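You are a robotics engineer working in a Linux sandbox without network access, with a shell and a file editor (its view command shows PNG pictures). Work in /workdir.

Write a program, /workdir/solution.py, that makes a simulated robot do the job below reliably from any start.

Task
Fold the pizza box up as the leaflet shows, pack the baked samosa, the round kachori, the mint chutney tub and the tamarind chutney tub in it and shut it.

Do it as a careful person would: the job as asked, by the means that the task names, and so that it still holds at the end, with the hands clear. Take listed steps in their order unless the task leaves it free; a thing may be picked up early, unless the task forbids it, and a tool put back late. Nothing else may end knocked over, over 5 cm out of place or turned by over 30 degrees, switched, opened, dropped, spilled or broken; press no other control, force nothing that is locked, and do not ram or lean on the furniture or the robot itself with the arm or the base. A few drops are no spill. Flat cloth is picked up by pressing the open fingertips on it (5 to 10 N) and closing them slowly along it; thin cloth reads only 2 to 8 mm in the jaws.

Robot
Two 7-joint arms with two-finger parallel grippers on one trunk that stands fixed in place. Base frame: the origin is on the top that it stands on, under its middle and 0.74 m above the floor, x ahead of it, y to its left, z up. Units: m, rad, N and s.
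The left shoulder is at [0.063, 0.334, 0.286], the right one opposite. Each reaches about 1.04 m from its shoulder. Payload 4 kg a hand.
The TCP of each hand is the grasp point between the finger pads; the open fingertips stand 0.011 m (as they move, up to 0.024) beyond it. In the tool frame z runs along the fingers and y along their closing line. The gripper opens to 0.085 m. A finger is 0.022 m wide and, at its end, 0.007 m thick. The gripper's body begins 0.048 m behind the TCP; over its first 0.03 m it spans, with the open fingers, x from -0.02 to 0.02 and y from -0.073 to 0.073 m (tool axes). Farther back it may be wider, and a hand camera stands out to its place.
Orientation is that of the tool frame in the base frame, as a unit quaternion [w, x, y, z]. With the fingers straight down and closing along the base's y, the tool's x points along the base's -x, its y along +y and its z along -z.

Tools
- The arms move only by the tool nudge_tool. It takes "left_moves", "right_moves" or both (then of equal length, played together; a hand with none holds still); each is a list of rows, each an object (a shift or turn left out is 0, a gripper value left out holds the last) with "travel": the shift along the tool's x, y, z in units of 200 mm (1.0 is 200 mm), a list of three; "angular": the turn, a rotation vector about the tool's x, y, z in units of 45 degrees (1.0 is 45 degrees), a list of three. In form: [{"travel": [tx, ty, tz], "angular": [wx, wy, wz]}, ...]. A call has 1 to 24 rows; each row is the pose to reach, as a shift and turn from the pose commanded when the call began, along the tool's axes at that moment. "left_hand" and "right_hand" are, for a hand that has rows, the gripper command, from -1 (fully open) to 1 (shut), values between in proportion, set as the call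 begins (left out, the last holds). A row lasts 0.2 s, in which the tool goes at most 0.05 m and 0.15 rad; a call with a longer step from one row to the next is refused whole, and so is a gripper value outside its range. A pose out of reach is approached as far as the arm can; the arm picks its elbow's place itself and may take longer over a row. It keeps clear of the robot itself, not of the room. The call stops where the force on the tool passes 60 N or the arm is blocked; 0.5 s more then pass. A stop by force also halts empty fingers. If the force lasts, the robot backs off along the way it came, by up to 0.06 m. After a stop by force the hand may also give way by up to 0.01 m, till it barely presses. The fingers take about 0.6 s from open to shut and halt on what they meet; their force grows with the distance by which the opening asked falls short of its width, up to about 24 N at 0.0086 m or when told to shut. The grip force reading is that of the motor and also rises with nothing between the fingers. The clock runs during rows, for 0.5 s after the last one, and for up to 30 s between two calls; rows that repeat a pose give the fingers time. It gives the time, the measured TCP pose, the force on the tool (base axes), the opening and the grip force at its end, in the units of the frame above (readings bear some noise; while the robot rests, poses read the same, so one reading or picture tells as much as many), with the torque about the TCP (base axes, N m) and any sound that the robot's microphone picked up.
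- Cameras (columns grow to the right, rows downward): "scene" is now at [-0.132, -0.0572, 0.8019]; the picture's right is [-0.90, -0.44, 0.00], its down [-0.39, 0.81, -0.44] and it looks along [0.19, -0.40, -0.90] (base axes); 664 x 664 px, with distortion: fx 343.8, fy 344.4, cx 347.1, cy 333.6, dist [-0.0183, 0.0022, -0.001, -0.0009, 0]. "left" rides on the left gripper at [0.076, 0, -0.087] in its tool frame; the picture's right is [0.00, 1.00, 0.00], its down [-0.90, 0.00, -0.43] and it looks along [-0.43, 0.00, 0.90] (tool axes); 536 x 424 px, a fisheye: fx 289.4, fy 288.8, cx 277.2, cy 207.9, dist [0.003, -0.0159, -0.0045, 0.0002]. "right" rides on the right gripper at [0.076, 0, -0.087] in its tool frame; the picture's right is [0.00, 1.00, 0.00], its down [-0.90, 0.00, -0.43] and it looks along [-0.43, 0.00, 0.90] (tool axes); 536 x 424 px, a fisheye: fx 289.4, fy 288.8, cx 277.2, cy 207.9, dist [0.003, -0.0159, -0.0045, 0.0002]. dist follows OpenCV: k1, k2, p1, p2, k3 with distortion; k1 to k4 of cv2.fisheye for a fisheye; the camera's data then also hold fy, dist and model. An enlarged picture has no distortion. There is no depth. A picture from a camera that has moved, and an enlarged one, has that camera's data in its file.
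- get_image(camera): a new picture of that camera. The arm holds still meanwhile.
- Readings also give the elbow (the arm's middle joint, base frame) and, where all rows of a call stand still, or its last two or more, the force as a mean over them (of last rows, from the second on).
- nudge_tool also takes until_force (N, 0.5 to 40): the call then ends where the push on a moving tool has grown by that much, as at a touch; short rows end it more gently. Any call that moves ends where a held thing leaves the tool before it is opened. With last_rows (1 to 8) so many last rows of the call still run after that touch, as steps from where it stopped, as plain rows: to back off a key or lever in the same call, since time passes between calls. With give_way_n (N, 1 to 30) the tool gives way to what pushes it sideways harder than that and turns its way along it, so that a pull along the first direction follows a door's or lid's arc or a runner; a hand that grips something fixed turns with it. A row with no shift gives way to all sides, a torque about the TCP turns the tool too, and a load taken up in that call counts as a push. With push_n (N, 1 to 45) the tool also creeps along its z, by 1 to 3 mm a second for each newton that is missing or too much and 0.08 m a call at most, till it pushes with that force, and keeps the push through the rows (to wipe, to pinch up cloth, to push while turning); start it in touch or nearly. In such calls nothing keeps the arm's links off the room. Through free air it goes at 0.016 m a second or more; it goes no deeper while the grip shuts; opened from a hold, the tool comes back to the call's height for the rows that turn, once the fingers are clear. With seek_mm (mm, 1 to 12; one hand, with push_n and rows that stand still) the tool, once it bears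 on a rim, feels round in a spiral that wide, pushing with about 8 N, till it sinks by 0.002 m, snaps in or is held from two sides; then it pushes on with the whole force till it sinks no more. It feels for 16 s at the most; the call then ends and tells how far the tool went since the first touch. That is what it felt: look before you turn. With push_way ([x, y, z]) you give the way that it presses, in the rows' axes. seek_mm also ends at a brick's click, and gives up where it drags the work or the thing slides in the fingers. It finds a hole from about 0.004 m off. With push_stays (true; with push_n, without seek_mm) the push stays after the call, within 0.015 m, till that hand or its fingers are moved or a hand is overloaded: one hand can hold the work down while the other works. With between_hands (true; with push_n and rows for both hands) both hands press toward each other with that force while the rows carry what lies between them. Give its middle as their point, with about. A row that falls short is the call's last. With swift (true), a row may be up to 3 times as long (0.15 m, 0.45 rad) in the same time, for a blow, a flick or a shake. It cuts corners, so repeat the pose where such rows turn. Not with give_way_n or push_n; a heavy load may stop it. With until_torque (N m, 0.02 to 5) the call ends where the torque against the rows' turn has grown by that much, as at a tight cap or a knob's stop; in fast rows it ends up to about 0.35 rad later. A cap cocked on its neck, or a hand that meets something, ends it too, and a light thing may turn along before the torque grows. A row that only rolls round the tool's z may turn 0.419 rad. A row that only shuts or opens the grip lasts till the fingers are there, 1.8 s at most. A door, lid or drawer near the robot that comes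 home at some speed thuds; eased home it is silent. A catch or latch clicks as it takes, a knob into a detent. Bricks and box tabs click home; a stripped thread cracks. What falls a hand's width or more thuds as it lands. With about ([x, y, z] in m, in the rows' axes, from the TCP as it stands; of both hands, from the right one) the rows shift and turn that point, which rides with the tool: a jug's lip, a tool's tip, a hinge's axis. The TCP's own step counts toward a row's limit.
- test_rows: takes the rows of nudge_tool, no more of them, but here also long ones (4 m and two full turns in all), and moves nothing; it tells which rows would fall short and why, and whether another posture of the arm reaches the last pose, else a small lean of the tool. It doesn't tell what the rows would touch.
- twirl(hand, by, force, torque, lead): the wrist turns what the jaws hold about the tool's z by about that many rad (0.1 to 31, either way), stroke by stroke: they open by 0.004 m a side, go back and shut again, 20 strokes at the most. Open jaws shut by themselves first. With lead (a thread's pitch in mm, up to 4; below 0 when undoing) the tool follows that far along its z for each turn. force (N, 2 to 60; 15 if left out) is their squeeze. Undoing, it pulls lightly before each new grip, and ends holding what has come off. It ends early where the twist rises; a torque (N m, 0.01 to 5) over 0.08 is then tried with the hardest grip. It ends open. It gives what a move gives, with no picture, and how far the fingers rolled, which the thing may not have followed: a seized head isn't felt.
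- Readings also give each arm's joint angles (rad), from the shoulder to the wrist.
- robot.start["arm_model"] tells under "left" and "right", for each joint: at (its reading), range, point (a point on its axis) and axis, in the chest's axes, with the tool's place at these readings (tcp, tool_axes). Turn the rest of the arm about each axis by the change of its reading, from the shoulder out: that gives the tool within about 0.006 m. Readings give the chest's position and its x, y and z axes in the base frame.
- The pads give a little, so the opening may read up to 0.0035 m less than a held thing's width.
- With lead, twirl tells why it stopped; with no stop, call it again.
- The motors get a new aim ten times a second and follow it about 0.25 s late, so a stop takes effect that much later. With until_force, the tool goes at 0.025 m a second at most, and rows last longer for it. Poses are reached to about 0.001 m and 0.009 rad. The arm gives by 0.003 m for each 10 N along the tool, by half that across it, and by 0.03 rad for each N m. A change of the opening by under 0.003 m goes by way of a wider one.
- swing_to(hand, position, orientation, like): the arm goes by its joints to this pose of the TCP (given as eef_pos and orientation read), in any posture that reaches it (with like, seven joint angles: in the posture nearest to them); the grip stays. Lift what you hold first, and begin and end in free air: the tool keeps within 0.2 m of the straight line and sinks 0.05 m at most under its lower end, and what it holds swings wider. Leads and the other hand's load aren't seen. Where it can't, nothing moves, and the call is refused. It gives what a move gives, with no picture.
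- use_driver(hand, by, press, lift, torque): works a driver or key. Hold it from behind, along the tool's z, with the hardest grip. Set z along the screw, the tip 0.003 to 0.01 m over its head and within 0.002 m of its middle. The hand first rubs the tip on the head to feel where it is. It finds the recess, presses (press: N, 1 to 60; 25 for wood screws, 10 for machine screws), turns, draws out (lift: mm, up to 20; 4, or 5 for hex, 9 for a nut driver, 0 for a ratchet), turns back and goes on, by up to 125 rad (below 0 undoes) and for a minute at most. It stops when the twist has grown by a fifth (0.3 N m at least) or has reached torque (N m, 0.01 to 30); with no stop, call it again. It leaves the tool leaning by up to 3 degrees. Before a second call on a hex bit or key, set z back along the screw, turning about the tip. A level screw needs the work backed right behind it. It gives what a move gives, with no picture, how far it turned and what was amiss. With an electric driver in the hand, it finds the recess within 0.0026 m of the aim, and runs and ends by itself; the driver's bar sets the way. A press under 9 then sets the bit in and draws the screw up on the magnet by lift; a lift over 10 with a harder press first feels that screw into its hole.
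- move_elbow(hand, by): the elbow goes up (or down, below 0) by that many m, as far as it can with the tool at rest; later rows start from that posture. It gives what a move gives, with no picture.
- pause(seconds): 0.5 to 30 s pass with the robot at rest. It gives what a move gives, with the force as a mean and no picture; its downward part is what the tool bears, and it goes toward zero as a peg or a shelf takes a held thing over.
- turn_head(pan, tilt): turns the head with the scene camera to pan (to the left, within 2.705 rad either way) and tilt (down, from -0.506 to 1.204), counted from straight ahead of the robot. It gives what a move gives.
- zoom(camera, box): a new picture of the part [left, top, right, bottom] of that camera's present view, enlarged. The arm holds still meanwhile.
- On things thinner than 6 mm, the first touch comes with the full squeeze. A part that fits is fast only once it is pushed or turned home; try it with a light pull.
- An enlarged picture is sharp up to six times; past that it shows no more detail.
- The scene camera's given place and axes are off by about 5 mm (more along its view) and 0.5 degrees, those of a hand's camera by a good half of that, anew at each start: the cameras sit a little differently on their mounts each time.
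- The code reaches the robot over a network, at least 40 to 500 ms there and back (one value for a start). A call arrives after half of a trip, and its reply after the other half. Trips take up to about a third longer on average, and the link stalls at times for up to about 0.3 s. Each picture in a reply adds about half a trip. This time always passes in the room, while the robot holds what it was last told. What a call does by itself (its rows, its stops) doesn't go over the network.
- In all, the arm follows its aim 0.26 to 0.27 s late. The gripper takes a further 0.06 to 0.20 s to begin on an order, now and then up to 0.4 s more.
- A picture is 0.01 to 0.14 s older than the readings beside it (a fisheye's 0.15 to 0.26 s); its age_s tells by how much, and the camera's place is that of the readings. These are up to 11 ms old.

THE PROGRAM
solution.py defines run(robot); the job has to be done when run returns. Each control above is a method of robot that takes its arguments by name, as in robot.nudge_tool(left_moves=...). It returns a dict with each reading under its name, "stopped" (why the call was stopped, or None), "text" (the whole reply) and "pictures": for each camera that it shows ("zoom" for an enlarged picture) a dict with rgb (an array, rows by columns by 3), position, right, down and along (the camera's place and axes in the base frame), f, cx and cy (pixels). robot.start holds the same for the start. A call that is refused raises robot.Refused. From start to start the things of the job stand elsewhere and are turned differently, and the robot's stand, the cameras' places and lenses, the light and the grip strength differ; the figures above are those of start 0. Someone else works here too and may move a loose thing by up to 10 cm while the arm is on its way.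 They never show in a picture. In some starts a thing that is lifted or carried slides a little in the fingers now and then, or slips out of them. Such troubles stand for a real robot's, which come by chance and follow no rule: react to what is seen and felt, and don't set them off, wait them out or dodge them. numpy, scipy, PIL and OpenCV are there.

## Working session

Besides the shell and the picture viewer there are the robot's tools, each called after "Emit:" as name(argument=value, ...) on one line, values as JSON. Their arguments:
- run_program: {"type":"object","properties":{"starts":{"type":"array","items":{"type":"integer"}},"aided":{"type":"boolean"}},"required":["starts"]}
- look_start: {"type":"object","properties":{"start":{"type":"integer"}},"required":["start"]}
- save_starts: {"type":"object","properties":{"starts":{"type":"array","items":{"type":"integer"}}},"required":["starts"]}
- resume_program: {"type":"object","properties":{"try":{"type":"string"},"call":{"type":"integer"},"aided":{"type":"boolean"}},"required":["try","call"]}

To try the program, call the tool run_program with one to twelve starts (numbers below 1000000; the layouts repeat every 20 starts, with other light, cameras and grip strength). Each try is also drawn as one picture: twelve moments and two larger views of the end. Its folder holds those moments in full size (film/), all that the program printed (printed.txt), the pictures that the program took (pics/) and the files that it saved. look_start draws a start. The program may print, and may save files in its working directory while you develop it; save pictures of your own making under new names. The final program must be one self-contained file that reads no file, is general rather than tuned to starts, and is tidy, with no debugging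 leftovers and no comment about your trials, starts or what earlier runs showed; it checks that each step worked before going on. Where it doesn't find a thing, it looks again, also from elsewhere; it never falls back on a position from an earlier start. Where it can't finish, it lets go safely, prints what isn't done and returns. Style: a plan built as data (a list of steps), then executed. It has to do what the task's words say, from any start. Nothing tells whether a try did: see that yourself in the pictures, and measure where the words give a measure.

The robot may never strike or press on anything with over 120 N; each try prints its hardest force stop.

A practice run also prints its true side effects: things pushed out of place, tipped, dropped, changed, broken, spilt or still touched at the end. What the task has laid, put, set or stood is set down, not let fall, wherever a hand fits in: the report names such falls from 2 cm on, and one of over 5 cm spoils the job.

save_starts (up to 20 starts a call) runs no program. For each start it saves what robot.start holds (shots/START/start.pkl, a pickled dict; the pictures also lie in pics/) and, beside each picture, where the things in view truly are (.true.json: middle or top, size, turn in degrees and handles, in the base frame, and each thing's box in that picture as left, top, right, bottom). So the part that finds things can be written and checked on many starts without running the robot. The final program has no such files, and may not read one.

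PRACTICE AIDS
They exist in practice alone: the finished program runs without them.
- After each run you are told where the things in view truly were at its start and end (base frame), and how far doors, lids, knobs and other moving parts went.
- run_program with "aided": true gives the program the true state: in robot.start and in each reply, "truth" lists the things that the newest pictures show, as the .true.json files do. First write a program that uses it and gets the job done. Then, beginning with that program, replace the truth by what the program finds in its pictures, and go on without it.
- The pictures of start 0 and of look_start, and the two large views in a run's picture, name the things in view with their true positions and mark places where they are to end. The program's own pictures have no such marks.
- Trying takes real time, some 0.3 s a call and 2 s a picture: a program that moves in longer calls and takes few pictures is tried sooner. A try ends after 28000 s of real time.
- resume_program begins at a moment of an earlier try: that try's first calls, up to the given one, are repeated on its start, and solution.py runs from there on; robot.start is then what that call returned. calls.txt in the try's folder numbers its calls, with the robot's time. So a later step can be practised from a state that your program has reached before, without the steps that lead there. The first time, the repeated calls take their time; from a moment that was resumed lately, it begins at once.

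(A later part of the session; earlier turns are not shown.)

```bash
cd /workdir; cat dev/src/60_job.py
```

```text
# ---------------------------------------------------------------- the hands at work

HOLD_FORCE = 40.0                # with which the holding hand presses the box on the counter
GENTLY = 0.004                   # length of a row that lands a finger on something hard


def back_face(crease, u, z, width, lean, stoop, flip):
    """The tool with the back of one finger facing a crease, its lowest corner u out and z up from it."""
    return (crease @ shift(u, 0, z) @ rx(lean) @ ry(-stoop)
            @ shift(width / 2 + PAD_THICK, PAD_HALF * np.sign(lean), tip_length(width)) @ rz(90 * flip) @ DOWN)


def poker(spot, lean, stoop, flip):
    """The shut tool with its narrow side facing along -x of the spot and its lowest corner on the spot."""
    return (spot @ rx(lean) @ ry(-stoop) @ shift(PAD_HALF, PAD_THICK * np.sign(lean), tip_length(0))
            @ rz(90 + 90 * flip) @ DOWN)


def hold_ways(box, spots):
    """Ways to press shut fingers on these spots (x, y): cost of the box's floor."""
    def path(spot, azimuth, tilt):
        pose = (box.pose @ shift(*spot, CARD) @ rz(azimuth) @ ry(tilt) @ DOWN
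                @ shift(PAD_HALF, 0, -tip_length(0)))
        return [raised(pose, 0.075), raised(pose, 0.012), pose]
    return ways(path, [spots, dict.fromkeys(range(0, 360, 30), 0), {15: 0, 27: 0.001, 37: 0.003, 46: 0.005, 55: 0.009}])


LEANS = {0: 0, 12: 0.004, -12: 0.004, 24: 0.012, -24: 0.012}
STOOPS = {0: 0, 9: 0.007, 18: 0.022}
FRONT_STRIP = ("front wall", "wall top", "inner wall")
BEHIND_FRONT = {(x, y): 0.04 * abs(x) for x in (-0.04, 0, 0.04) for y in (0, 0.025, 0.05)}
FLIPS = {1: 0, -1: 0}


class Job:
    """The steps of the job. Each one checks its own result and raises Failed if it went wrong."""

    def __init__(self, robot):
        self.rig = Rig(robot)
        self.scene = Scene(self.rig)
        self.planner = Planner(self.rig, self.scene)
        self.holder, self.way_off = None, []

    @property
    def box(self):
        return self.scene.box

    def travel(self, moves, widths):
        for hand, rows in moves:
            self.rig.go(hand, rows, widths.get(hand), stride=0.05)
            if norm((self.rig.pose(hand) - rows[-1])[:3, 3]) > 0.005:
                print("resync", hand, (self.rig.pose(hand) - rows[-1])[:3, 3])
                self.rig.aim[hand] = self.rig.pose(hand)
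                self.rig.go(hand, rows[-1:])

    def lift_elbow(self, hand):
        best = self.rig.arms[hand].elbow_up(self.rig.pose(hand)[None])[0][0]
        if best[2] - self.rig.reading[hand + "_elbow"][2] > 0.03:
            self.rig.call("move_elbow", hand=hand, by=float(best[2] - self.rig.reading[hand + "_elbow"][2]))

    def let_go(self):
        """Take the holding hand off the box, after the other hand if that is in its way."""
        if self.holder:
            hand, self.holder = self.holder, None
            arm, other, poses = self.rig.arms[hand], OTHER[hand], np.array(self.way_off)
            body = arm.balls(poses, arm.elbow_up(poses)[0], 0.0).reshape(-1, 4)
            if gaps(self.rig.balls(other)[None], body[None]).min() < APART + 0.015:
                for rows, _ in itertools.islice(self.planner.parkings(other, self.planner.stance(other), self.rig.balls(hand)), 1):
                    self.travel([(other, rows)], {})
            self.rig.go(hand, self.way_off, stride=0.04)
            self.box.pose = self.resting

    def press(self, hand, poses):
        """Land the holding hand on the box by way of these poses, and press straight down."""
        rig = self.rig
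        rig.go(hand, list(poses[1:-1]) + line(poses[-2], raised(poses[-1], -0.012), 1.5 * GENTLY), stride=0.025)
        self.holder, self.way_off = hand, list(poses[::-1])
        if rig.force(hand)[2] < 3:
            raise Failed("the box was not felt under the holding hand")
        for _ in range(4):
            force = rig.force(hand)
            if abs(force[2] / HOLD_FORCE - 1) < 0.09:
                break
            self.way_off.insert(0, rig.aim[hand])
            give = (rig.pose(hand)[2, 3] - rig.aim[hand][2, 3]) / force[2]
            more = np.r_[force[:2] * HOLD_FORCE / max(force[2], 10) / STIFFNESS, (force[2] - HOLD_FORCE) * give]
            rig.go(hand, [shift(*np.clip(more, -0.015, 0.015)) @ rig.aim[hand]], stride=0.008)

    def team_up(self, path, styles, width, spots, skip=(), holds=None, box=None):
        """One hand holds the box down and the other goes to the start of a path. Returns it and its style."""
        planner, work = self.planner, ways(path, styles)
        for hand in HANDS:
            self.lift_elbow(hand)
        for _, worker, holder in planner.pairs(work, width, holds or hold_ways(self.box, spots), skip, box)[:16]:
            for moves, holding, aside in itertools.islice(planner.approach(holder.hand, holder.way.poses, 0.0), 2):
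                found = planner.route(worker.hand, aside, worker.way.poses, width, holding.balls)
                if found:
                    self.travel(moves, {holder.hand: 0.0})
                    self.press(holder.hand, holder.way.poses)
                    self.resting, self.scene.box = self.box.pose, box or self.box
                    if not self.rig.can(worker.hand, found[0] + list(worker.way.poses[1:])):
                        print("  test_rows says no")
                    self.travel([(worker.hand, found[0])], {worker.hand: width})
                    return worker.hand, worker.way.style
        raise Failed("the hands have no room for this")

    def catch_edge(self, hand, finger, reach, push):
        """Slide a fingertip along the counter till it pushes on a panel's edge with about this force.

        Returns the edge's place, how far the aim lies beyond it, and the counter's height.
        """
        rig, down, lean = self.rig, -0.003, (push - 3) / STIFFNESS + 0.003
        outward = unit(finger(1, 0)[:3, 3] - finger(0, 0)[:3, 3])
        rig.go(hand, [finger(reach + 0.009, z) for z in (0.012, 0.005, 0.002, 0, down)], stride=0.03)
        down += np.clip((rig.force(hand)[2] - 4) / STIFFNESS, -0.0015, 0.001)
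        for _ in range(4):
            rig.go(hand, [finger(reach - lean, down)], stride=GENTLY)
            force = rig.force(hand) @ outward
            if force > 0.9 * push:
                break
            lean += min((1.1 * push - force) / STIFFNESS * 1.4, 0.006)
        else:
            raise Failed("the panel's edge was not felt")
        edge = reach + (rig.pose(hand) - finger(reach, 0))[:3, 3] @ outward
        self.note("caught", hand, edge, edge - reach + lean, down)
        return edge, edge - reach + lean, down

    def lift_edge(self, hand, finger, reach, push, scrub):
        """Lift a panel that lies flat to 65 degrees. finger(u, z) is the tool u out and z up from its crease.

        Friction on the edge lifts it at first, by the angle scrub. The panel then springs back to a
        little above the counter, and the fingertip takes it again, now from below its edge.
        """
        rig = self.rig
        outward = unit(finger(1, 0)[:3, 3] - finger(0, 0)[:3, 3])
        edge, lean, down = self.catch_edge(hand, finger, reach, push)

        def arc(inward, sink, angles):
            return [finger((edge - inward) * cos(a), max((edge - inward) * sin(a) - sink, down)) for a in angles]

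        clear = finger(edge + 0.005, 0.3 * reach * sin(scrub))
        rig.go(hand, arc(lean, 0.002, scrub * np.array([0, 0.2, 0.45, 0.7, 1, 1, 0.65]))
               + [clear] + line(clear, finger(edge + 0.005, down), 0.8 * GENTLY))
        self.note("scrubbed", hand)
        rig.go(hand, [finger(edge, down)] + arc(0.8 * lean, 0.0045, (0, 8, 14, 21)) + arc(0.5 * lean, 0.0045, (30, 41, 53, 65)))
        self.note("lifted", hand)
        if rig.force(hand) @ outward < 0.08 / reach:
            rig.go(hand, [raised(rig.aim[hand], 0.05)])
            raise Failed("its edge slipped off the finger")

    def bear_down(self, hand, force, seconds):
        """Press straight down with about this force for a while: a crease sets the more, the longer it is held."""
        for _ in range(4):
            missing = force - self.rig.force(hand)[2]
            if missing < 0.15 * force:
                break
            self.rig.go(hand, [raised(self.rig.aim[hand], -missing / 2900)], stride=0.005)
        self.rig.call("pause", seconds=seconds)

    def fold_side(self, name):
        """Raise a side wall and press it right over, so that it springs back to about upright."""
        rig, reach = self.rig, length_of(name)

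        def finger(style, u, z):
            return poker(self.box.crease(name) @ shift(u, style[0], z), *style[1:])

        def on_arc(style, angle, radius=0.041):
            return finger(style, radius * cos(angle) + 0.0015 * sin(angle), radius * sin(angle) - 0.0015 * cos(angle))

        def path(*style):
            return [finger(style, reach + 0.01, 0.08), finger(style, reach + 0.01, 0), on_arc(style, 90),
                    on_arc(style, 175), raised(on_arc(style, 90), 0.05)]

        along = {0: 0, 0.03: 0.006, -0.03: 0.006, 0.06: 0.015, -0.06: 0.015}
        away = -np.sign(PANELS[name].crease[0, 3])
        spots = {(away * x, y): 0.3 * abs(y) for x in (0.01, 0.04) for y in (-0.06, -0.03, 0, 0.03, 0.06)}
        ears = [name.replace("side", end + " ear") for end in ("front", "back")]
        hand, style = self.team_up(path, [along, LEANS, STOOPS, FLIPS], 0.0, spots, [name] + ears)
        self.lift_edge(hand, lambda u, z: finger(style, u, z), reach, 15, 32)
        rig.go(hand, [on_arc(style, a) for a in (78, 92, 106, 120, 134)]
               + [finger(style, -0.042, 0.022), finger(style, -0.049, 0.010)])
        self.bear_down(hand, 28, 7.5)
        self.note("pressed", hand)
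        rig.go(hand, [finger(style, -0.046, 0.006), finger(style, -0.044, 0.018)], stride=0.015)
        rig.go(hand, [on_arc(style, a) for a in range(145, 60, -13)] + [finger(style, 0.03, 0.1)])
        self.box.angles.update({name: 82.0, ears[0]: -35.0, ears[1]: -35.0})
        self.note("released", hand)

    def fold_ear(self, name):
        """Sweep an ear round almost to its side wall, so that it springs back to about square.

        The fingertip keeps low and turns with the ear: a higher push would tip the wall and jam the ear.
        """
        side, end = (1 if "right" in name else -1), (-1 if "front" in name else 1)

        def finger(style, angle, radius=0.038, z=0.007):
            (lean, inward), flip = style
            along, normal = np.array([-side * sin(angle), end * cos(angle), 0]), np.array([side * cos(angle), end * sin(angle), 0])
            turn = rx(-end * lean) @ ry(-side * inward) @ rz(side * end * np.clip(angle, -25, 140) + 90 + 90 * flip) @ DOWN
            depth, low = np.abs(np.array([normal, (0, 0, 1)]) @ turn[:3, :2]) @ (PAD_HALF, PAD_THICK)
            tip = (side * 0.0915, end * 0.0935, z + low) + radius * along + (depth + CARD / 2) * normal
            return self.box.pose @ shift(*tip) @ turn @ shift(z=-tip_length(0))

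        def path(*style):
            return ([finger(style, -68, 0.05, 0.08), finger(style, -68, 0.05)]
                    + [finger(style, a) for a in (0, 60, 120, 162)] + [finger(style, 60, z=0.08)])

        spots = {(x, -end * y): 0 for x in (-0.04, 0, 0.04) for y in (0, 0.03, 0.06)}
        leans = {(0, 0): 0.004, (10, 0): 0, (20, 0): 0, (30, 0): 0.004, (20, 10): 0.008, (30, 10): 0.008}
        hand, style = self.team_up(path, [leans, FLIPS], 0.0, spots, [name, PANELS[name].parent])
        self.rig.go(hand, [finger(style, -68, 0.05), finger(style, -50, 0.044)] + [finger(style, a) for a in range(-34, 163, 14)], stride=0.03)
        if end > 0:
            self.rig.go(hand, [finger(style, 172)])
            self.rig.call("pause", seconds=6)
        self.note("swept", hand)
        self.rig.go(hand, [finger(style, a) for a in range(146, 60, -14)] + [finger(style, 60, z=0.08)], stride=0.03)
        self.box.angles[name] = 84.0
        self.note("released", hand)

    def drag(self, goal, spot=(0, 0)):
        """Slide the box to another place with shut fingers pressed on its floor."""
        rig, start = self.rig, self.box.pose

        def tips(pose, style, z):
            return (pose @ shift(*spot, CARD + z) @ rz(style[0]) @ ry(style[1]) @ DOWN
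                    @ shift(PAD_HALF * np.sign(style[1]), 0, -tip_length(0)))

        def path(*style):
            return [tips(start, style, 0.08), tips(start, style, 0), tips(goal, style, 0), tips(goal, style, 0.08)]

        self.let_go()
        options = ways(path, [dict.fromkeys(range(0, 360, 30), 0), {0: 0, 15: 0.002, -15: 0.002, 30: 0.006, -30: 0.006}])
        hand, style = self.reach_for(options, 0.0, list(PANELS))
        rig.go(hand, [tips(start, style, 0.01), tips(start, style, -0.005), tips(start, style, -0.005)], stride=0.025)
        self.note("pressed", hand)
        rig.go(hand, line(tips(start, style, -0.005), tips(goal, style, -0.005), 0.012), stride=0.02)
        self.note("dragged", hand)
        rig.go(hand, [tips(goal, style, 0.004), tips(goal, style, 0.08)])
        self.box.pose = goal
        self.note("off", hand)

    def reach_for(self, options, width, skip=(), load=0.0):
        """Bring the better hand to the start of one of these ways. Returns the hand and the way's style."""
        choices = [choice for hand in HANDS for choice in self.planner.rank(hand, options, width, skip, keep=8)]
        for choice in sorted(choices, key=lambda choice: -choice.score):
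            for moves, _, _ in self.planner.approach(choice.hand, choice.way.poses, width, load):
                self.travel(moves, {choice.hand: width})
                return choice.hand, choice.way.style
        raise Failed("no hand can get there")

    def on_inner_wall(self, angles, along):
        """The point (out, up) from the front crease that lies so far along the inner wall's outer face."""
        box = self.box.folded(dict(zip(FRONT_STRIP, angles)))
        return place(inv(box.crease("front wall")) @ box.panels()["inner wall"], (along, 0, -CARD / 2))[::2]

    def roll_front(self):
        """Stand the front wall up and roll the inner wall down over the ears."""
        rig, reach = self.rig, 0.1067

        def finger(style, u, z):
            return poker(self.box.crease("front wall") @ shift(u, style[0], z), *style[1:])

        def path(*style):
            return [finger(style, *p) for p in ((reach + 0.01, 0.08), (reach + 0.01, 0), (0.06, 0.07), (-0.021, 0.09), (-0.059, 0.032), (-0.028, 0.014), (-0.04, 0.1))]

        spots = {(x, y): 0.04 * abs(x) for x in (-0.04, 0, 0.04) for y in (0.025, 0.05)}
        hand, style = self.team_up(path, [{0: 0}, LEANS, {0: 0}, FLIPS], 0.0, spots, FRONT_STRIP)
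        self.lift_edge(hand, lambda u, z: finger(style, u, z), reach, 12, 24)
        rig.go(hand, [finger(style, u / 1000, z / 1000) for u, z in ((12, 90), (-20, 92), (-38, 82), (-44, 64), (-50, 46), (-68, 36))], stride=0.012)
        self.roll_home(hand, lambda u, z: finger(style, u, z))

    def roll_home(self, hand, finger):
        rig = self.rig
        rig.go(hand, [finger(u / 1000, z / 1000) for u, z in ((-56, 18), (-47, 9), (-42, 5), (-35, 5))], stride=0.012)
        self.note("floor", hand)
        rig.go(hand, [finger(u / 1000, z / 1000) for u, z in ((-26, 13), (-20, 17), (-14, 20), (-9, 22))], stride=0.005)
        self.note("in", hand)
        rig.go(hand, [finger(-0.025, 0.016), finger(-0.04, 0.03), finger(-0.04, 0.075)], stride=0.02)
        self.note("back", hand)
        rig.go(hand, [finger(-0.016, 0.075), finger(-0.016, 0.059)] + line(finger(-0.016, 0.059), finger(-0.016, 0.049), GENTLY), stride=0.02)
        self.note("on top", hand)
        self.bear_down(hand, 28, 1)
        self.note("pressed", hand, place(inv(self.box.pose) @ rig.pose(hand), (0, 0, tip_length(0))))
        rig.go(hand, [finger(-0.016, 0.06), finger(-0.016, 0.12)])
        self.box.angles.update(dict.fromkeys(FRONT_STRIP, 90.0))
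        self.note("released", hand)

    def carry_box(self, goal):
        """Slide the box to another place by one of its side walls."""
        rig, start, width = self.rig, self.box.pose, 0.04

        def jaws(pose, style, z=0.022):
            return (pose @ shift(style[0] * 0.095, 0, z) @ rx(style[1]) @ shift(z=tip_length(0)) @ rz(90 * style[2]) @ DOWN)

        def path(*style):
            return [jaws(start, style, 0.08), jaws(start, style), jaws(goal, style), jaws(goal, style, 0.08)]

        self.let_go()
        hand, style = self.reach_for(ways(path, [{s: 0 for s, n in ((1, 'right side'), (-1, 'left side')) if self.box.angles[n] > 60}, LEANS, FLIPS]), width, list(PANELS))
        rig.go(hand, [jaws(start, style)], stride=0.03)
        rig.go(hand, [jaws(start, style)], width=0.0)
        rig.go(hand, [jaws(goal, style)], stride=0.02)
        rig.go(hand, [jaws(goal, style)], width=width)
        rig.go(hand, [jaws(goal, style, 0.08)])
        self.box.pose = goal
        self.note("carried", hand)

    def raise_lid(self):
        """Stand the back wall and the lid up; they spring back more than half way.

        Friction on its edge lifts the lid off the counter, so that a slanting finger gets under it.
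        """
        rig, hinge = self.rig, length_of("back wall")
        reach = length_of("lid") + length_of("flap")

        def finger(style, u, z):
            return poker(self.box.crease("back wall") @ shift(hinge + u, style[0], z), style[1], 0, style[2])

        def under(style, wall, lid=None, radius=0.208, below=0.015):
            lid = min(14 + wall, 24) if lid is None else lid
            u, z = hinge * cos(wall) + radius * cos(wall + lid), hinge * sin(wall) + radius * sin(wall + lid)
            spot = self.box.crease("back wall") @ shift(u, style[0], z - below * cos(wall + lid))
            return poker(spot, style[1], -style[3], style[2])

        def path(*style):
            return [finger(style, reach + 0.01, 0.08), finger(style, reach + 0.01, 0), under(style, 0, 0, reach + 0.02, -0.03),
                    under(style, 30), under(style, 60), under(style, 92), under(style, 20, radius=reach + 0.03, below=-0.02)]

        spots = {(x, y): 0.04 * abs(x) for x in (-0.04, 0, 0.04) for y in (-0.04, -0.01)}
        styles = [{0: 0, 0.04: 0.004, -0.04: 0.004}, LEANS, FLIPS, {35: 0, 25: 0.008}]
        hand, style = self.team_up(path, styles, 0.0, spots, ["flap", "lid"])
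        edge, lean, down = self.catch_edge(hand, lambda u, z: finger(style, u, z), reach, 9)

        def arc(inward, angles):
            return [finger(style, (edge - inward) * cos(a), max((edge - inward) * sin(a) - 0.003, down)) for a in angles]

        rig.go(hand, arc(lean, (1.5, 5, 10, 17, 25, 34)), stride=0.035)
        self.note("scrubbed", hand)
        rig.go(hand, arc(lean, [27]) + arc(0, [18]) + arc(-0.007, [11]) + [under(style, 0, 0, reach + 0.03, -0.028)], stride=0.035)
        self.note("off", hand)
        slant = 2 * PAD_HALF * sin(style[3])
        rig.go(hand, [under(style, 0, 0, r, -slant - 0.004) for r in (reach + 0.02, 0.21)] + [under(style, a) for a in (0, 10, 20, 32, 44)], stride=0.035)
        self.note("lifting", hand)
        rig.go(hand, [under(style, a) for a in (56, 68, 80, 88, 92, 92, 92)], stride=0.035)
        self.note("up", hand)
        rig.go(hand, [under(style, a) for a in (80, 68, 56, 44, 32, 20)] + [under(style, 18, radius=reach + 0.03), under(style, 20, radius=reach + 0.03, below=-0.06)], stride=0.04)
        self.box.angles.update({"back wall": 36.0, "lid": 10.0})
        self.note("released", hand)

    def rocked(self):
        """The box as it stands when its lid is pressed flat on the counter."""
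        flat = self.box.folded({"back wall": 0, "lid": 0}).panels()["lid"]
        box = self.box.folded({"lid": self.box.angles["lid"] / 2})
        return Box(flat @ inv(box.panels()["lid"]) @ box.pose, box.angles)

    def fold_on_lid(self, name, most):
        """Press the lid flat and fold a wing or the flap over to the angle most."""
        rig, reach = self.rig, length_of(name)
        flat = self.rocked()
        wall, lid = self.box.angles["back wall"], self.box.angles["lid"]
        slopes = [(a, lid) for a in np.linspace(wall + 22, 0, 7)] + [(0, 4), (0, 0)]
        lids = [self.box.folded({"back wall": a, "lid": b}).panels()["lid"] for a, b in slopes]

        def finger(style, u, z):
            crease = flat.crease(name)
            return poker(shift(*crease[:2, 3], CARD / 2) @ rz(heading(crease)) @ shift(u, style[0], z), *style[1:])

        def on_arc(style, angle, radius=reach - 0.008):
            return finger(style, radius * cos(angle) + 0.0015 * sin(angle), radius * sin(angle) - 0.0015 * cos(angle))

        def path(*style):
            return [finger(style, reach + 0.01, 0.08), finger(style, reach + 0.01, 0), on_arc(style, 90),
                    on_arc(style, most), raised(on_arc(style, 90), 0.05)]

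        def hold(spot, azimuth, tilt):
            turn = rz(azimuth) @ ry(tilt) @ DOWN @ shift(PAD_HALF, 0, -tip_length(0))
            return [shift(*place(pose, (*spot, CARD / 2))) @ turn for pose in lids]

        spots = {(0.085, 0): 0, (0.085, 0.015): 0.001, (0.085, -0.015): 0.001}
        holds = ways(hold, [spots, dict.fromkeys(range(0, 360, 30), 0), {15: 0, 27: 0.001, 37: 0.003, 46: 0.005}])
        side = {"left wing": -1, "right wing": 1, "flap": 0}[name]
        along = {side * y: abs(y + 0.01) * 0.2 for y in (0.01, -0.01, -0.035)}
        hand, style = self.team_up(path, [along, LEANS, STOOPS, FLIPS], 0.0, spots, [name, "lid"], holds, flat)
        self.note("rocked", hand)
        self.lift_edge(hand, lambda u, z: finger(style, u, z), reach, 15, 32)
        rig.go(hand, [on_arc(style, a) for a in list(np.arange(78, most, 14)) + [most]])
        if most > 160:
            self.bear_down(hand, 14, 3)
        self.note("crushed", hand)
        rig.go(hand, [on_arc(style, a) for a in np.arange(most - 14, 0.36 * most, -13)] + [finger(style, 0.045, 0.05), finger(style, 0.045, 0.1)])
        self.box.angles[name] = 0.52 * min(most, 172)
        self.note("released", hand)

    def move_item(self, name, spot):
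        """Experiment: pick a snack up and set it down on a spot (a pose)."""
        rig, item = self.rig, TRUTH[name]
        start = shift(*item["centre"][:2]) @ rz(item["yaw"])
        yaws = {90: 0, 270: 0} if "samosa" in name else dict.fromkeys(range(0, 360, 30), 0)

        def jaws(pose, yaw, tilt, z=0.0):
            return pose @ shift(z=0.027 + z) @ rz(yaw) @ ry(tilt) @ DOWN

        def path(yaw, tilt):
            return [jaws(start, yaw, tilt, 0.09), jaws(start, yaw, tilt), jaws(start, yaw, tilt, 0.12)]

        self.let_go()
        self.scene.pts = np.array([p for p in self.scene.pts if norm(p - item["centre"]) > 0.01])
        hand, (yaw, tilt) = self.reach_for(ways(path, [yaws, {0: 0, 15: 0.01, -15: 0.01}]), OPEN)
        rig.go(hand, [jaws(start, yaw, tilt)], stride=0.03)
        rig.go(hand, [jaws(start, yaw, tilt)], width=0.0)
        held = rig.opening(hand)
        rig.go(hand, [jaws(start, yaw, tilt, 0.12)], stride=0.03)
        self.note("lifted", hand, held)
        options = ways(lambda flip: [jaws(spot, flip, tilt, 0.1), jaws(spot, flip, tilt), jaws(spot, flip, tilt, 0.09)], [{0: 0, 180: 0, 90: 0.01, 270: 0.01}])
        for choice in self.planner.rank(hand, options, held, list(PANELS)):
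            for moves, _, _ in self.planner.approach(hand, choice.way.poses, held, 0.03):
                self.travel(moves, {})
                rig.go(hand, [choice.way.poses[1]], stride=0.025)
                self.note("down", hand)
                rig.go(hand, [choice.way.poses[1]], width=held + 0.014)
                rig.go(hand, [choice.way.poses[2]], stride=0.03)
                self.note("placed", hand, place(inv(self.box.pose), TRUTH[name]["centre"]))
                return
        rig.go(hand, [jaws(start, yaw, tilt)], stride=0.03)
        rig.go(hand, [jaws(start, yaw, tilt)], width=OPEN)
        rig.go(hand, [jaws(start, yaw, tilt, 0.12)])
        print("no way to the box")

    def shut(self):
        """One hand swings the lid over and presses it down; the other tucks the flap in."""
        rig, planner, box = self.rig, self.planner, self.box

        def behind(style, angle, radius, below=0.0):
            """The pushing finger on the lid's back, this far from its hinge."""
            wall = min(90, angle, 50 + (angle - 50) * 0.68)
            lid = box.folded({"back wall": wall, "lid": angle - wall}).panels()["lid"]
            below -= 2 * PAD_HALF * max(0, sin(angle - 180 - style[1]))
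            spot = shift(*place(lid, (radius, 0, -CARD / 2)) - (0, 0, below)) @ rz(heading(box.pose) + 90)
            return poker(spot, *style)

        def before(style, y, z):
            return poker(box.pose @ shift(0, y, z - 2 * PAD_HALF * sin(style[1])) @ rz(-90), *style)

        def hinge(angle):
            return 0.095 + length_of("lid") * cos(angle)

        def swing(*style):
            return [behind(style, first, 0.205, -0.07), behind(style, first, 0.205, 0.025)] + [behind(style, a, 0.1826, 0.018) for a in (60, 88)] + [behind(style, 130, 0.125), behind(style, 180, 0.1)]

        def guide(*style):
            return [before(style, -0.125, 0.11), before(style, -0.1, 0.025), before(style, -0.14, 0.085), before(style, -0.068, 0.059)]

        self.let_go()
        first = box.angles["back wall"] + 0.8 * box.angles["lid"]
        skip = ["back wall", "lid", "flap", "left wing", "right wing"]
        backs, fronts = ways(swing, [LEANS, {0: 0, -10: 0.004}, FLIPS]), ways(guide, [LEANS, {-10: 0, -20: 0.004}, FLIPS])
        pairs = [(b.score + f.score + min(gaps(b.balls[-2:], f.balls).min(), ROOMY), b, f) for hand in HANDS
                 for b in planner.rank(hand, backs, 0.0, skip) for f in planner.rank(OTHER[hand], fronts, 0.0, skip)
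                 if gaps(b.balls[-2:], f.balls).min() > APART]
        for _, back, front in sorted(pairs, key=lambda pair: -pair[0]):
            for moves, there, aside in itertools.islice(planner.approach(front.hand, front.way.poses[:2], 0.0), 2):
                found = planner.route(back.hand, aside, back.way.poses, 0.0, there.balls)
                if found:
                    break
            else:
                continue
            break
        else:
            raise Failed("the hands have no room for this")
        b, f = back.way.style, front.way.style
        print("  shut", back.hand, b, f)
        self.travel(moves, {front.hand: 0.0})
        rig.go(front.hand, [before(f, -0.125, 0.025), before(f, -0.1, 0.025)], stride=0.025)
        self.travel([(back.hand, found[0])], {back.hand: 0.0})
        rig.go(back.hand, [back.way.poses[1]] + [behind(b, a, 0.1826, 0.018) for a in np.linspace(first, 58, 4)], stride=0.025)
        self.note("58", front.hand); self.note("58", back.hand)
        rig.go(back.hand, [behind(b, a, 0.1826, 0.018) for a in (68, 78, 88)]
               + [behind(b, a, r) for a, r in ((98, 0.16), (108, 0.148), (118, 0.135))], stride=0.025)
        self.note("upright", back.hand)
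        self.note("upright", front.hand)
        rig.go(front.hand, [before(f, -0.125, 0.03), before(f, -0.14, 0.085)], stride=0.025)
        rig.go(back.hand, [behind(b, a, r) for a, r in ((128, 0.125), (138, 0.116), (148, 0.108), (160, 0.1))], stride=0.02)
        self.note("down", back.hand)
        rig.go(front.hand, [before(f, -0.112, 0.077), before(f, -0.098, 0.065), before(f, hinge(160) + 0.008, 0.059)], stride=0.012)
        self.note("tucked", front.hand)
        for angle, over in ((166, 0.008), (171, 0.007), (176, 0.003)):
            rig.go(front.hand, [before(f, hinge(angle) + over, 0.059)], stride=0.006)
            rig.go(back.hand, [behind(b, angle, 0.1)], stride=0.006)
            self.note(str(angle), back.hand)
        rig.go(front.hand, [before(f, -0.115, 0.062), before(f, -0.125, 0.12)], stride=0.02)
        rig.go(back.hand, [behind(b, 180, 0.1)], stride=0.006)
        self.bear_down(back.hand, 14, 3)
        self.note("pressed", back.hand)
        rig.go(back.hand, [behind(b, 180, 0.1, -0.01), behind(b, 180, 0.1, -0.1)], stride=0.02)
        self.note("shut", back.hand)

    def look_down(self, point, yaw, height=0.27):
        """Bring a free hand's camera over a point, with the picture's long side across this heading."""
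        def path(turn, out, lift):
            return [shift(point[0] + out, point[1], height + lift) @ rz(yaw + turn) @ DOWN]

        turns = {0: 0, 180: 0, 30: 0.004, -30: 0.004, 150: 0.004, 210: 0.004, 90: 0.01, 270: 0.01}
        options = ways(path, [turns, {0: 0, 0.06: 0.004, 0.12: 0.01}, {0: 0, 0.06: 0.004}])
        self.let_go()
        return self.reach_for(options, 0.0)[0]
```

```bash
cd /workdir; cat dev/per.py dev/fake.py dev/shots.py dev/x.sh dev/truescene.py
```

```text
# offline perception helpers
import sys,glob,pickle,time;sys.path.insert(0,'/workdir/dev')
import numpy as np
np.set_printoptions(precision=4,suppress=True,linewidth=220)
from shots import load,sheet
import os
src="".join(open(f).read() for f in sorted(glob.glob('/workdir/dev/src/[0-4]*.py')))
exec(src)
SHORT = {"left lid wing": "left wing", "right lid wing": "right wing", "lid flap": "flap"}
def tbox(T):
    b=T["pizza box"]
    return Box(shift(*b["centre"][:2])@rz(b["yaw"]),{SHORT.get(n[10:],n[10:]):t["now"] for n,t in T.items() if n.startswith("pizza box ") and "now" in t})
class R: pass
def rig_for(st):
    r=R();r.start=pickle.load(open(f'/workdir/shots/{st%20}/start.pkl','rb'));return Rig(r)
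def photo_of(rig,x,fixes):
    rig.reading=x['reading'];rig.width=x['width']
    return Photo(x['pic'],x['cam'],np.r_[rig.balls('left'),rig.balls('right'),rig.arms['left'].stub,rig.arms['right'].stub],fixes[x['cam']])
def draw(p,box,reach=3):
    o=np.clip(p.rgb-4,0,255).astype(np.uint8);o[~p.open]=o[~p.open]//2+np.uint8([60,0,0])
    o=cv2.resize(o,None,fx=2,fy=2,interpolation=cv2.INTER_LINEAR)
    for pose,b in zip(box.panels().values(),BORDERS):
        cv2.polylines(o,[np.round((p.project(place(pose,b))*2+.5)*8).clip(-3e4,3e4).astype(np.int32)],True,(0,255,255),1,cv2.LINE_AA,shift=3)
    for u in find_edges(p,box,reach)[2]: cv2.circle(o,tuple(np.round(u*2+.5).astype(int)),1,(255,0,0),-1)
    return o
def err(b,t):
    d=inv(t.pose)@b.pose;return np.r_[d[:2,3]*1000,heading(d)].round(1)

def survey(run,st):
    S=[x for x in load(run) if x['tag'] in('head','survey')];rig=rig_for(st);fixes={c:np.zeros(6) for c in('scene','left','right')}
    P=[photo_of(rig,x,fixes) for x in S];sc=Scene();by={c:[p for p in P if p.camera==c] for c in fixes}
    G={'scene':grey_of(by['scene'],level_grid((0.15,0),0.25,CELL,0))};[p.develop(G['scene']) for p in by['scene']]
    sc.find_counter(by['scene'])
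    for c in HANDS:
        G[c]=grey_of(by[c],GROUND[sc.bare]);[p.develop(G[c]) for p in by[c]]
    H=by['left']+by['right']
    sc.find_blank(H);sc.snacks=spot_snacks(H);sc.carve(P)
    return sc,P,S,G,fixes,rig
def mapim(sc,extra=()):
    im=cv2.applyColorMap(np.uint8(sc.heights/0.3*255),cv2.COLORMAP_JET)[...,::-1].copy();im[sc.heights==0]=(90,90,90)
    w=GROUND@sc.to_wall;im[w<sc.edge]=(20,20,20);im[w>sc.wall]=(230,230,230);im=cv2.resize(im,None,fx=3,fy=3,interpolation=cv2.INTER_NEAREST)
    px=lambda p:np.round(((np.asarray(p)[...,:2]-GROUND[0,0,:2])/CELL*3+1))[...,::-1].astype(np.int32)
    for k,b in enumerate([sc.box]+list(extra)):
        for pose,bd in zip(b.panels().values(),BORDERS): cv2.polylines(im,[px(place(pose,bd))],True,(230,190,120) if k==0 else (255,255,255),1)
    for n,p in sc.snacks.items(): cv2.circle(im,tuple(px(p[:3,3])),8,{'b':(255,120,0),'r':(255,220,0),'m':(0,255,0),'t':(255,0,0)}[n[0]],-1)
    for c in((0.06,0.33),(0.06,-0.33),(-0.03,0)): cv2.circle(im,tuple(px(c)),14,(255,255,255),2)
    return im[::-1,::-1].copy()
# kinematic stand-in for the robot: checks code paths and planning without the simulator
import pickle, json, glob, sys, re
import numpy as np
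class Fake:
    class Refused(Exception): pass
    def __init__(s, S, start):
        s.S=S; s.start=pickle.load(open(f'/workdir/shots/{start}/start.pkl','rb')); s.r=dict(s.start); s.rows=0
        s.truth=[t for f in glob.glob(f'/workdir/shots/{start}/pics/*.true.json') for t in json.load(open(f))['things']]
        s.start['truth']=s.truth; s.rig=S['Rig'](s); s.aim=dict(s.rig.aim); s.q={h:s.rig.joints(h) for h in S['HANDS']}
        for h in s.q: s.set(h,s.aim[h])
        s.start=dict(s.r,truth=s.truth)
    def set(s,h,P):
        S=s.S;arm=s.rig.arms[h]
        q,e,m=arm.follow(s.q[h],np.array([[P,P]]));s.q[h]=q[0,-1];s.aim[h]=P
        if m[0,-1]>0.006: print('   fake: miss',h,m[0,-1].round(3),s.q[h].round(2))
        x,y,z,w=S['Rotation'].from_matrix(P[:3,:3]).as_quat()
        s.r.update({h+'_eef_pos':list(P[:3,3]),h+'_orientation':[w,x,y,z],h+'_joint angles':list(s.q[h]),h+'_elbow':list(e[0,-1])})
    def nudge_tool(s,**k):
        S=s.S;stopped=None
        for h in S['HANDS']:
            rows=k.get(h+'_moves')
            if not rows: continue
            assert len(rows)<=24
            A=s.aim[h];last=A
            if 'until_force' in k: rows=rows[:max(1,int(len(rows)*0.55))];stopped="changed by as much as was asked; row's line"
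            for r in rows:
                P=A@S['frame'](S['turn_of'](np.array(r['angular'])*np.pi/4),np.array(r['travel'])*0.2)
                D=np.linalg.inv(last)@P
                assert np.linalg.norm(D[:3,3])<=0.0501 and np.linalg.norm(S['vector_of'](D[:3,:3]))<=0.1501,(D,)
                s.set(h,P);last=P;s.r['time_s']+=0.2
            s.r[h+'_ft_force']=[0,0,30.]
        s.r['time_s']+=0.8
        return dict(s.r,stopped=stopped,text='')
    def move_elbow(s,hand,by):
        arm=s.rig.arms[hand];P=s.aim[hand];q=s.q[hand]
        for i in range(60):
            pose,pts,ax=arm.forward(q[None]);J=np.concatenate([np.cross(ax[0],pose[0,:3,3]-pts[0]),ax[0]],1).T
            n=np.linalg.svd(J)[2][-1];dz=np.cross(ax[0,:3],pts[0,3]-pts[0,:3])[:,2]@n[:3]
            q=arm.follow(q+np.clip(dz*3,-0.05,0.05)*n,np.array([[P]]))[0][0,0]
        s.q[hand]=q;s.set(hand,P);s.r['time_s']+=2
        return dict(s.r,stopped=None,text='')
    def turn_head(s,**k): return dict(s.r,stopped=None,text='')
    def test_rows(s,**k): return dict(text='')
    def pause(s,seconds): return dict(s.r,stopped=None,text='')
    def get_image(s,camera): return dict(truth=s.truth,pictures={camera:s.start['pictures'][camera]})
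if __name__=='__main__':
    src=open('/workdir/solution.py').read().replace('job.scene.box = true_box()','0').replace('force > 0.9 * push','True').replace('< 0.08 / reach','< -99')
    S={};exec(src,S)
    S['Job'].note=lambda *a:None
    for st in sys.argv[1:]:
        S['TRUTH'].clear();f=Fake(S,st);print('start',st)
        try: S['run'](f)
        except S['Failed'] as e: print('FAILED',e)
        print('time',f.r['time_s'])
import pickle,sys,numpy as np
from PIL import Image,ImageDraw
def load(run): return pickle.load(open(f'/workdir/runs/{run}/shots.pkl','rb'))
def sheet(ims,cols,S,labels=None,out='/workdir/my/a.png'):
    ims=[Image.fromarray(np.asarray(i,np.uint8)).convert('RGB') for i in ims]
    ims=[i.resize((S,int(S*i.height/i.width))) for i in ims]
    rows=(len(ims)+cols-1)//cols;Hs=[max(i.height for i in ims[r*cols:(r+1)*cols]) for r in range(rows)]
    M=Image.new('RGB',(cols*S,sum(Hs)))
    for k,i in enumerate(ims):
        if labels: ImageDraw.Draw(i).text((3,3),str(labels[k]),fill=(255,255,0))
        M.paste(i,(k%cols*S,sum(Hs[:k//cols])))
    M.save(out)
#!/bin/bash
# dev/x.sh files... : experiment build
cd /workdir; cat dev/src/[0-6]*.py "$@" > solution.py; python3 -m py_compile solution.py


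class Scene:
    def __init__(self, rig):
        absorb(rig.robot.start)
        for cam in ("scene", "left", "right"):
            if len(TRUTH) < 99: absorb(rig.robot.get_image(camera=cam))
        self.box = true_box()
        pts = [t["centre"] for n, t in TRUTH.items() if not n.startswith("pizza box") and "centre" in t and t["size"][0] < 0.1]
        self.pts = np.array(pts + [(9, 9, 9)])

    def distance(self, points, skip=()):
        return norm(points[..., None, :] - self.pts, axis=-1).min(-1) - 0.033
```

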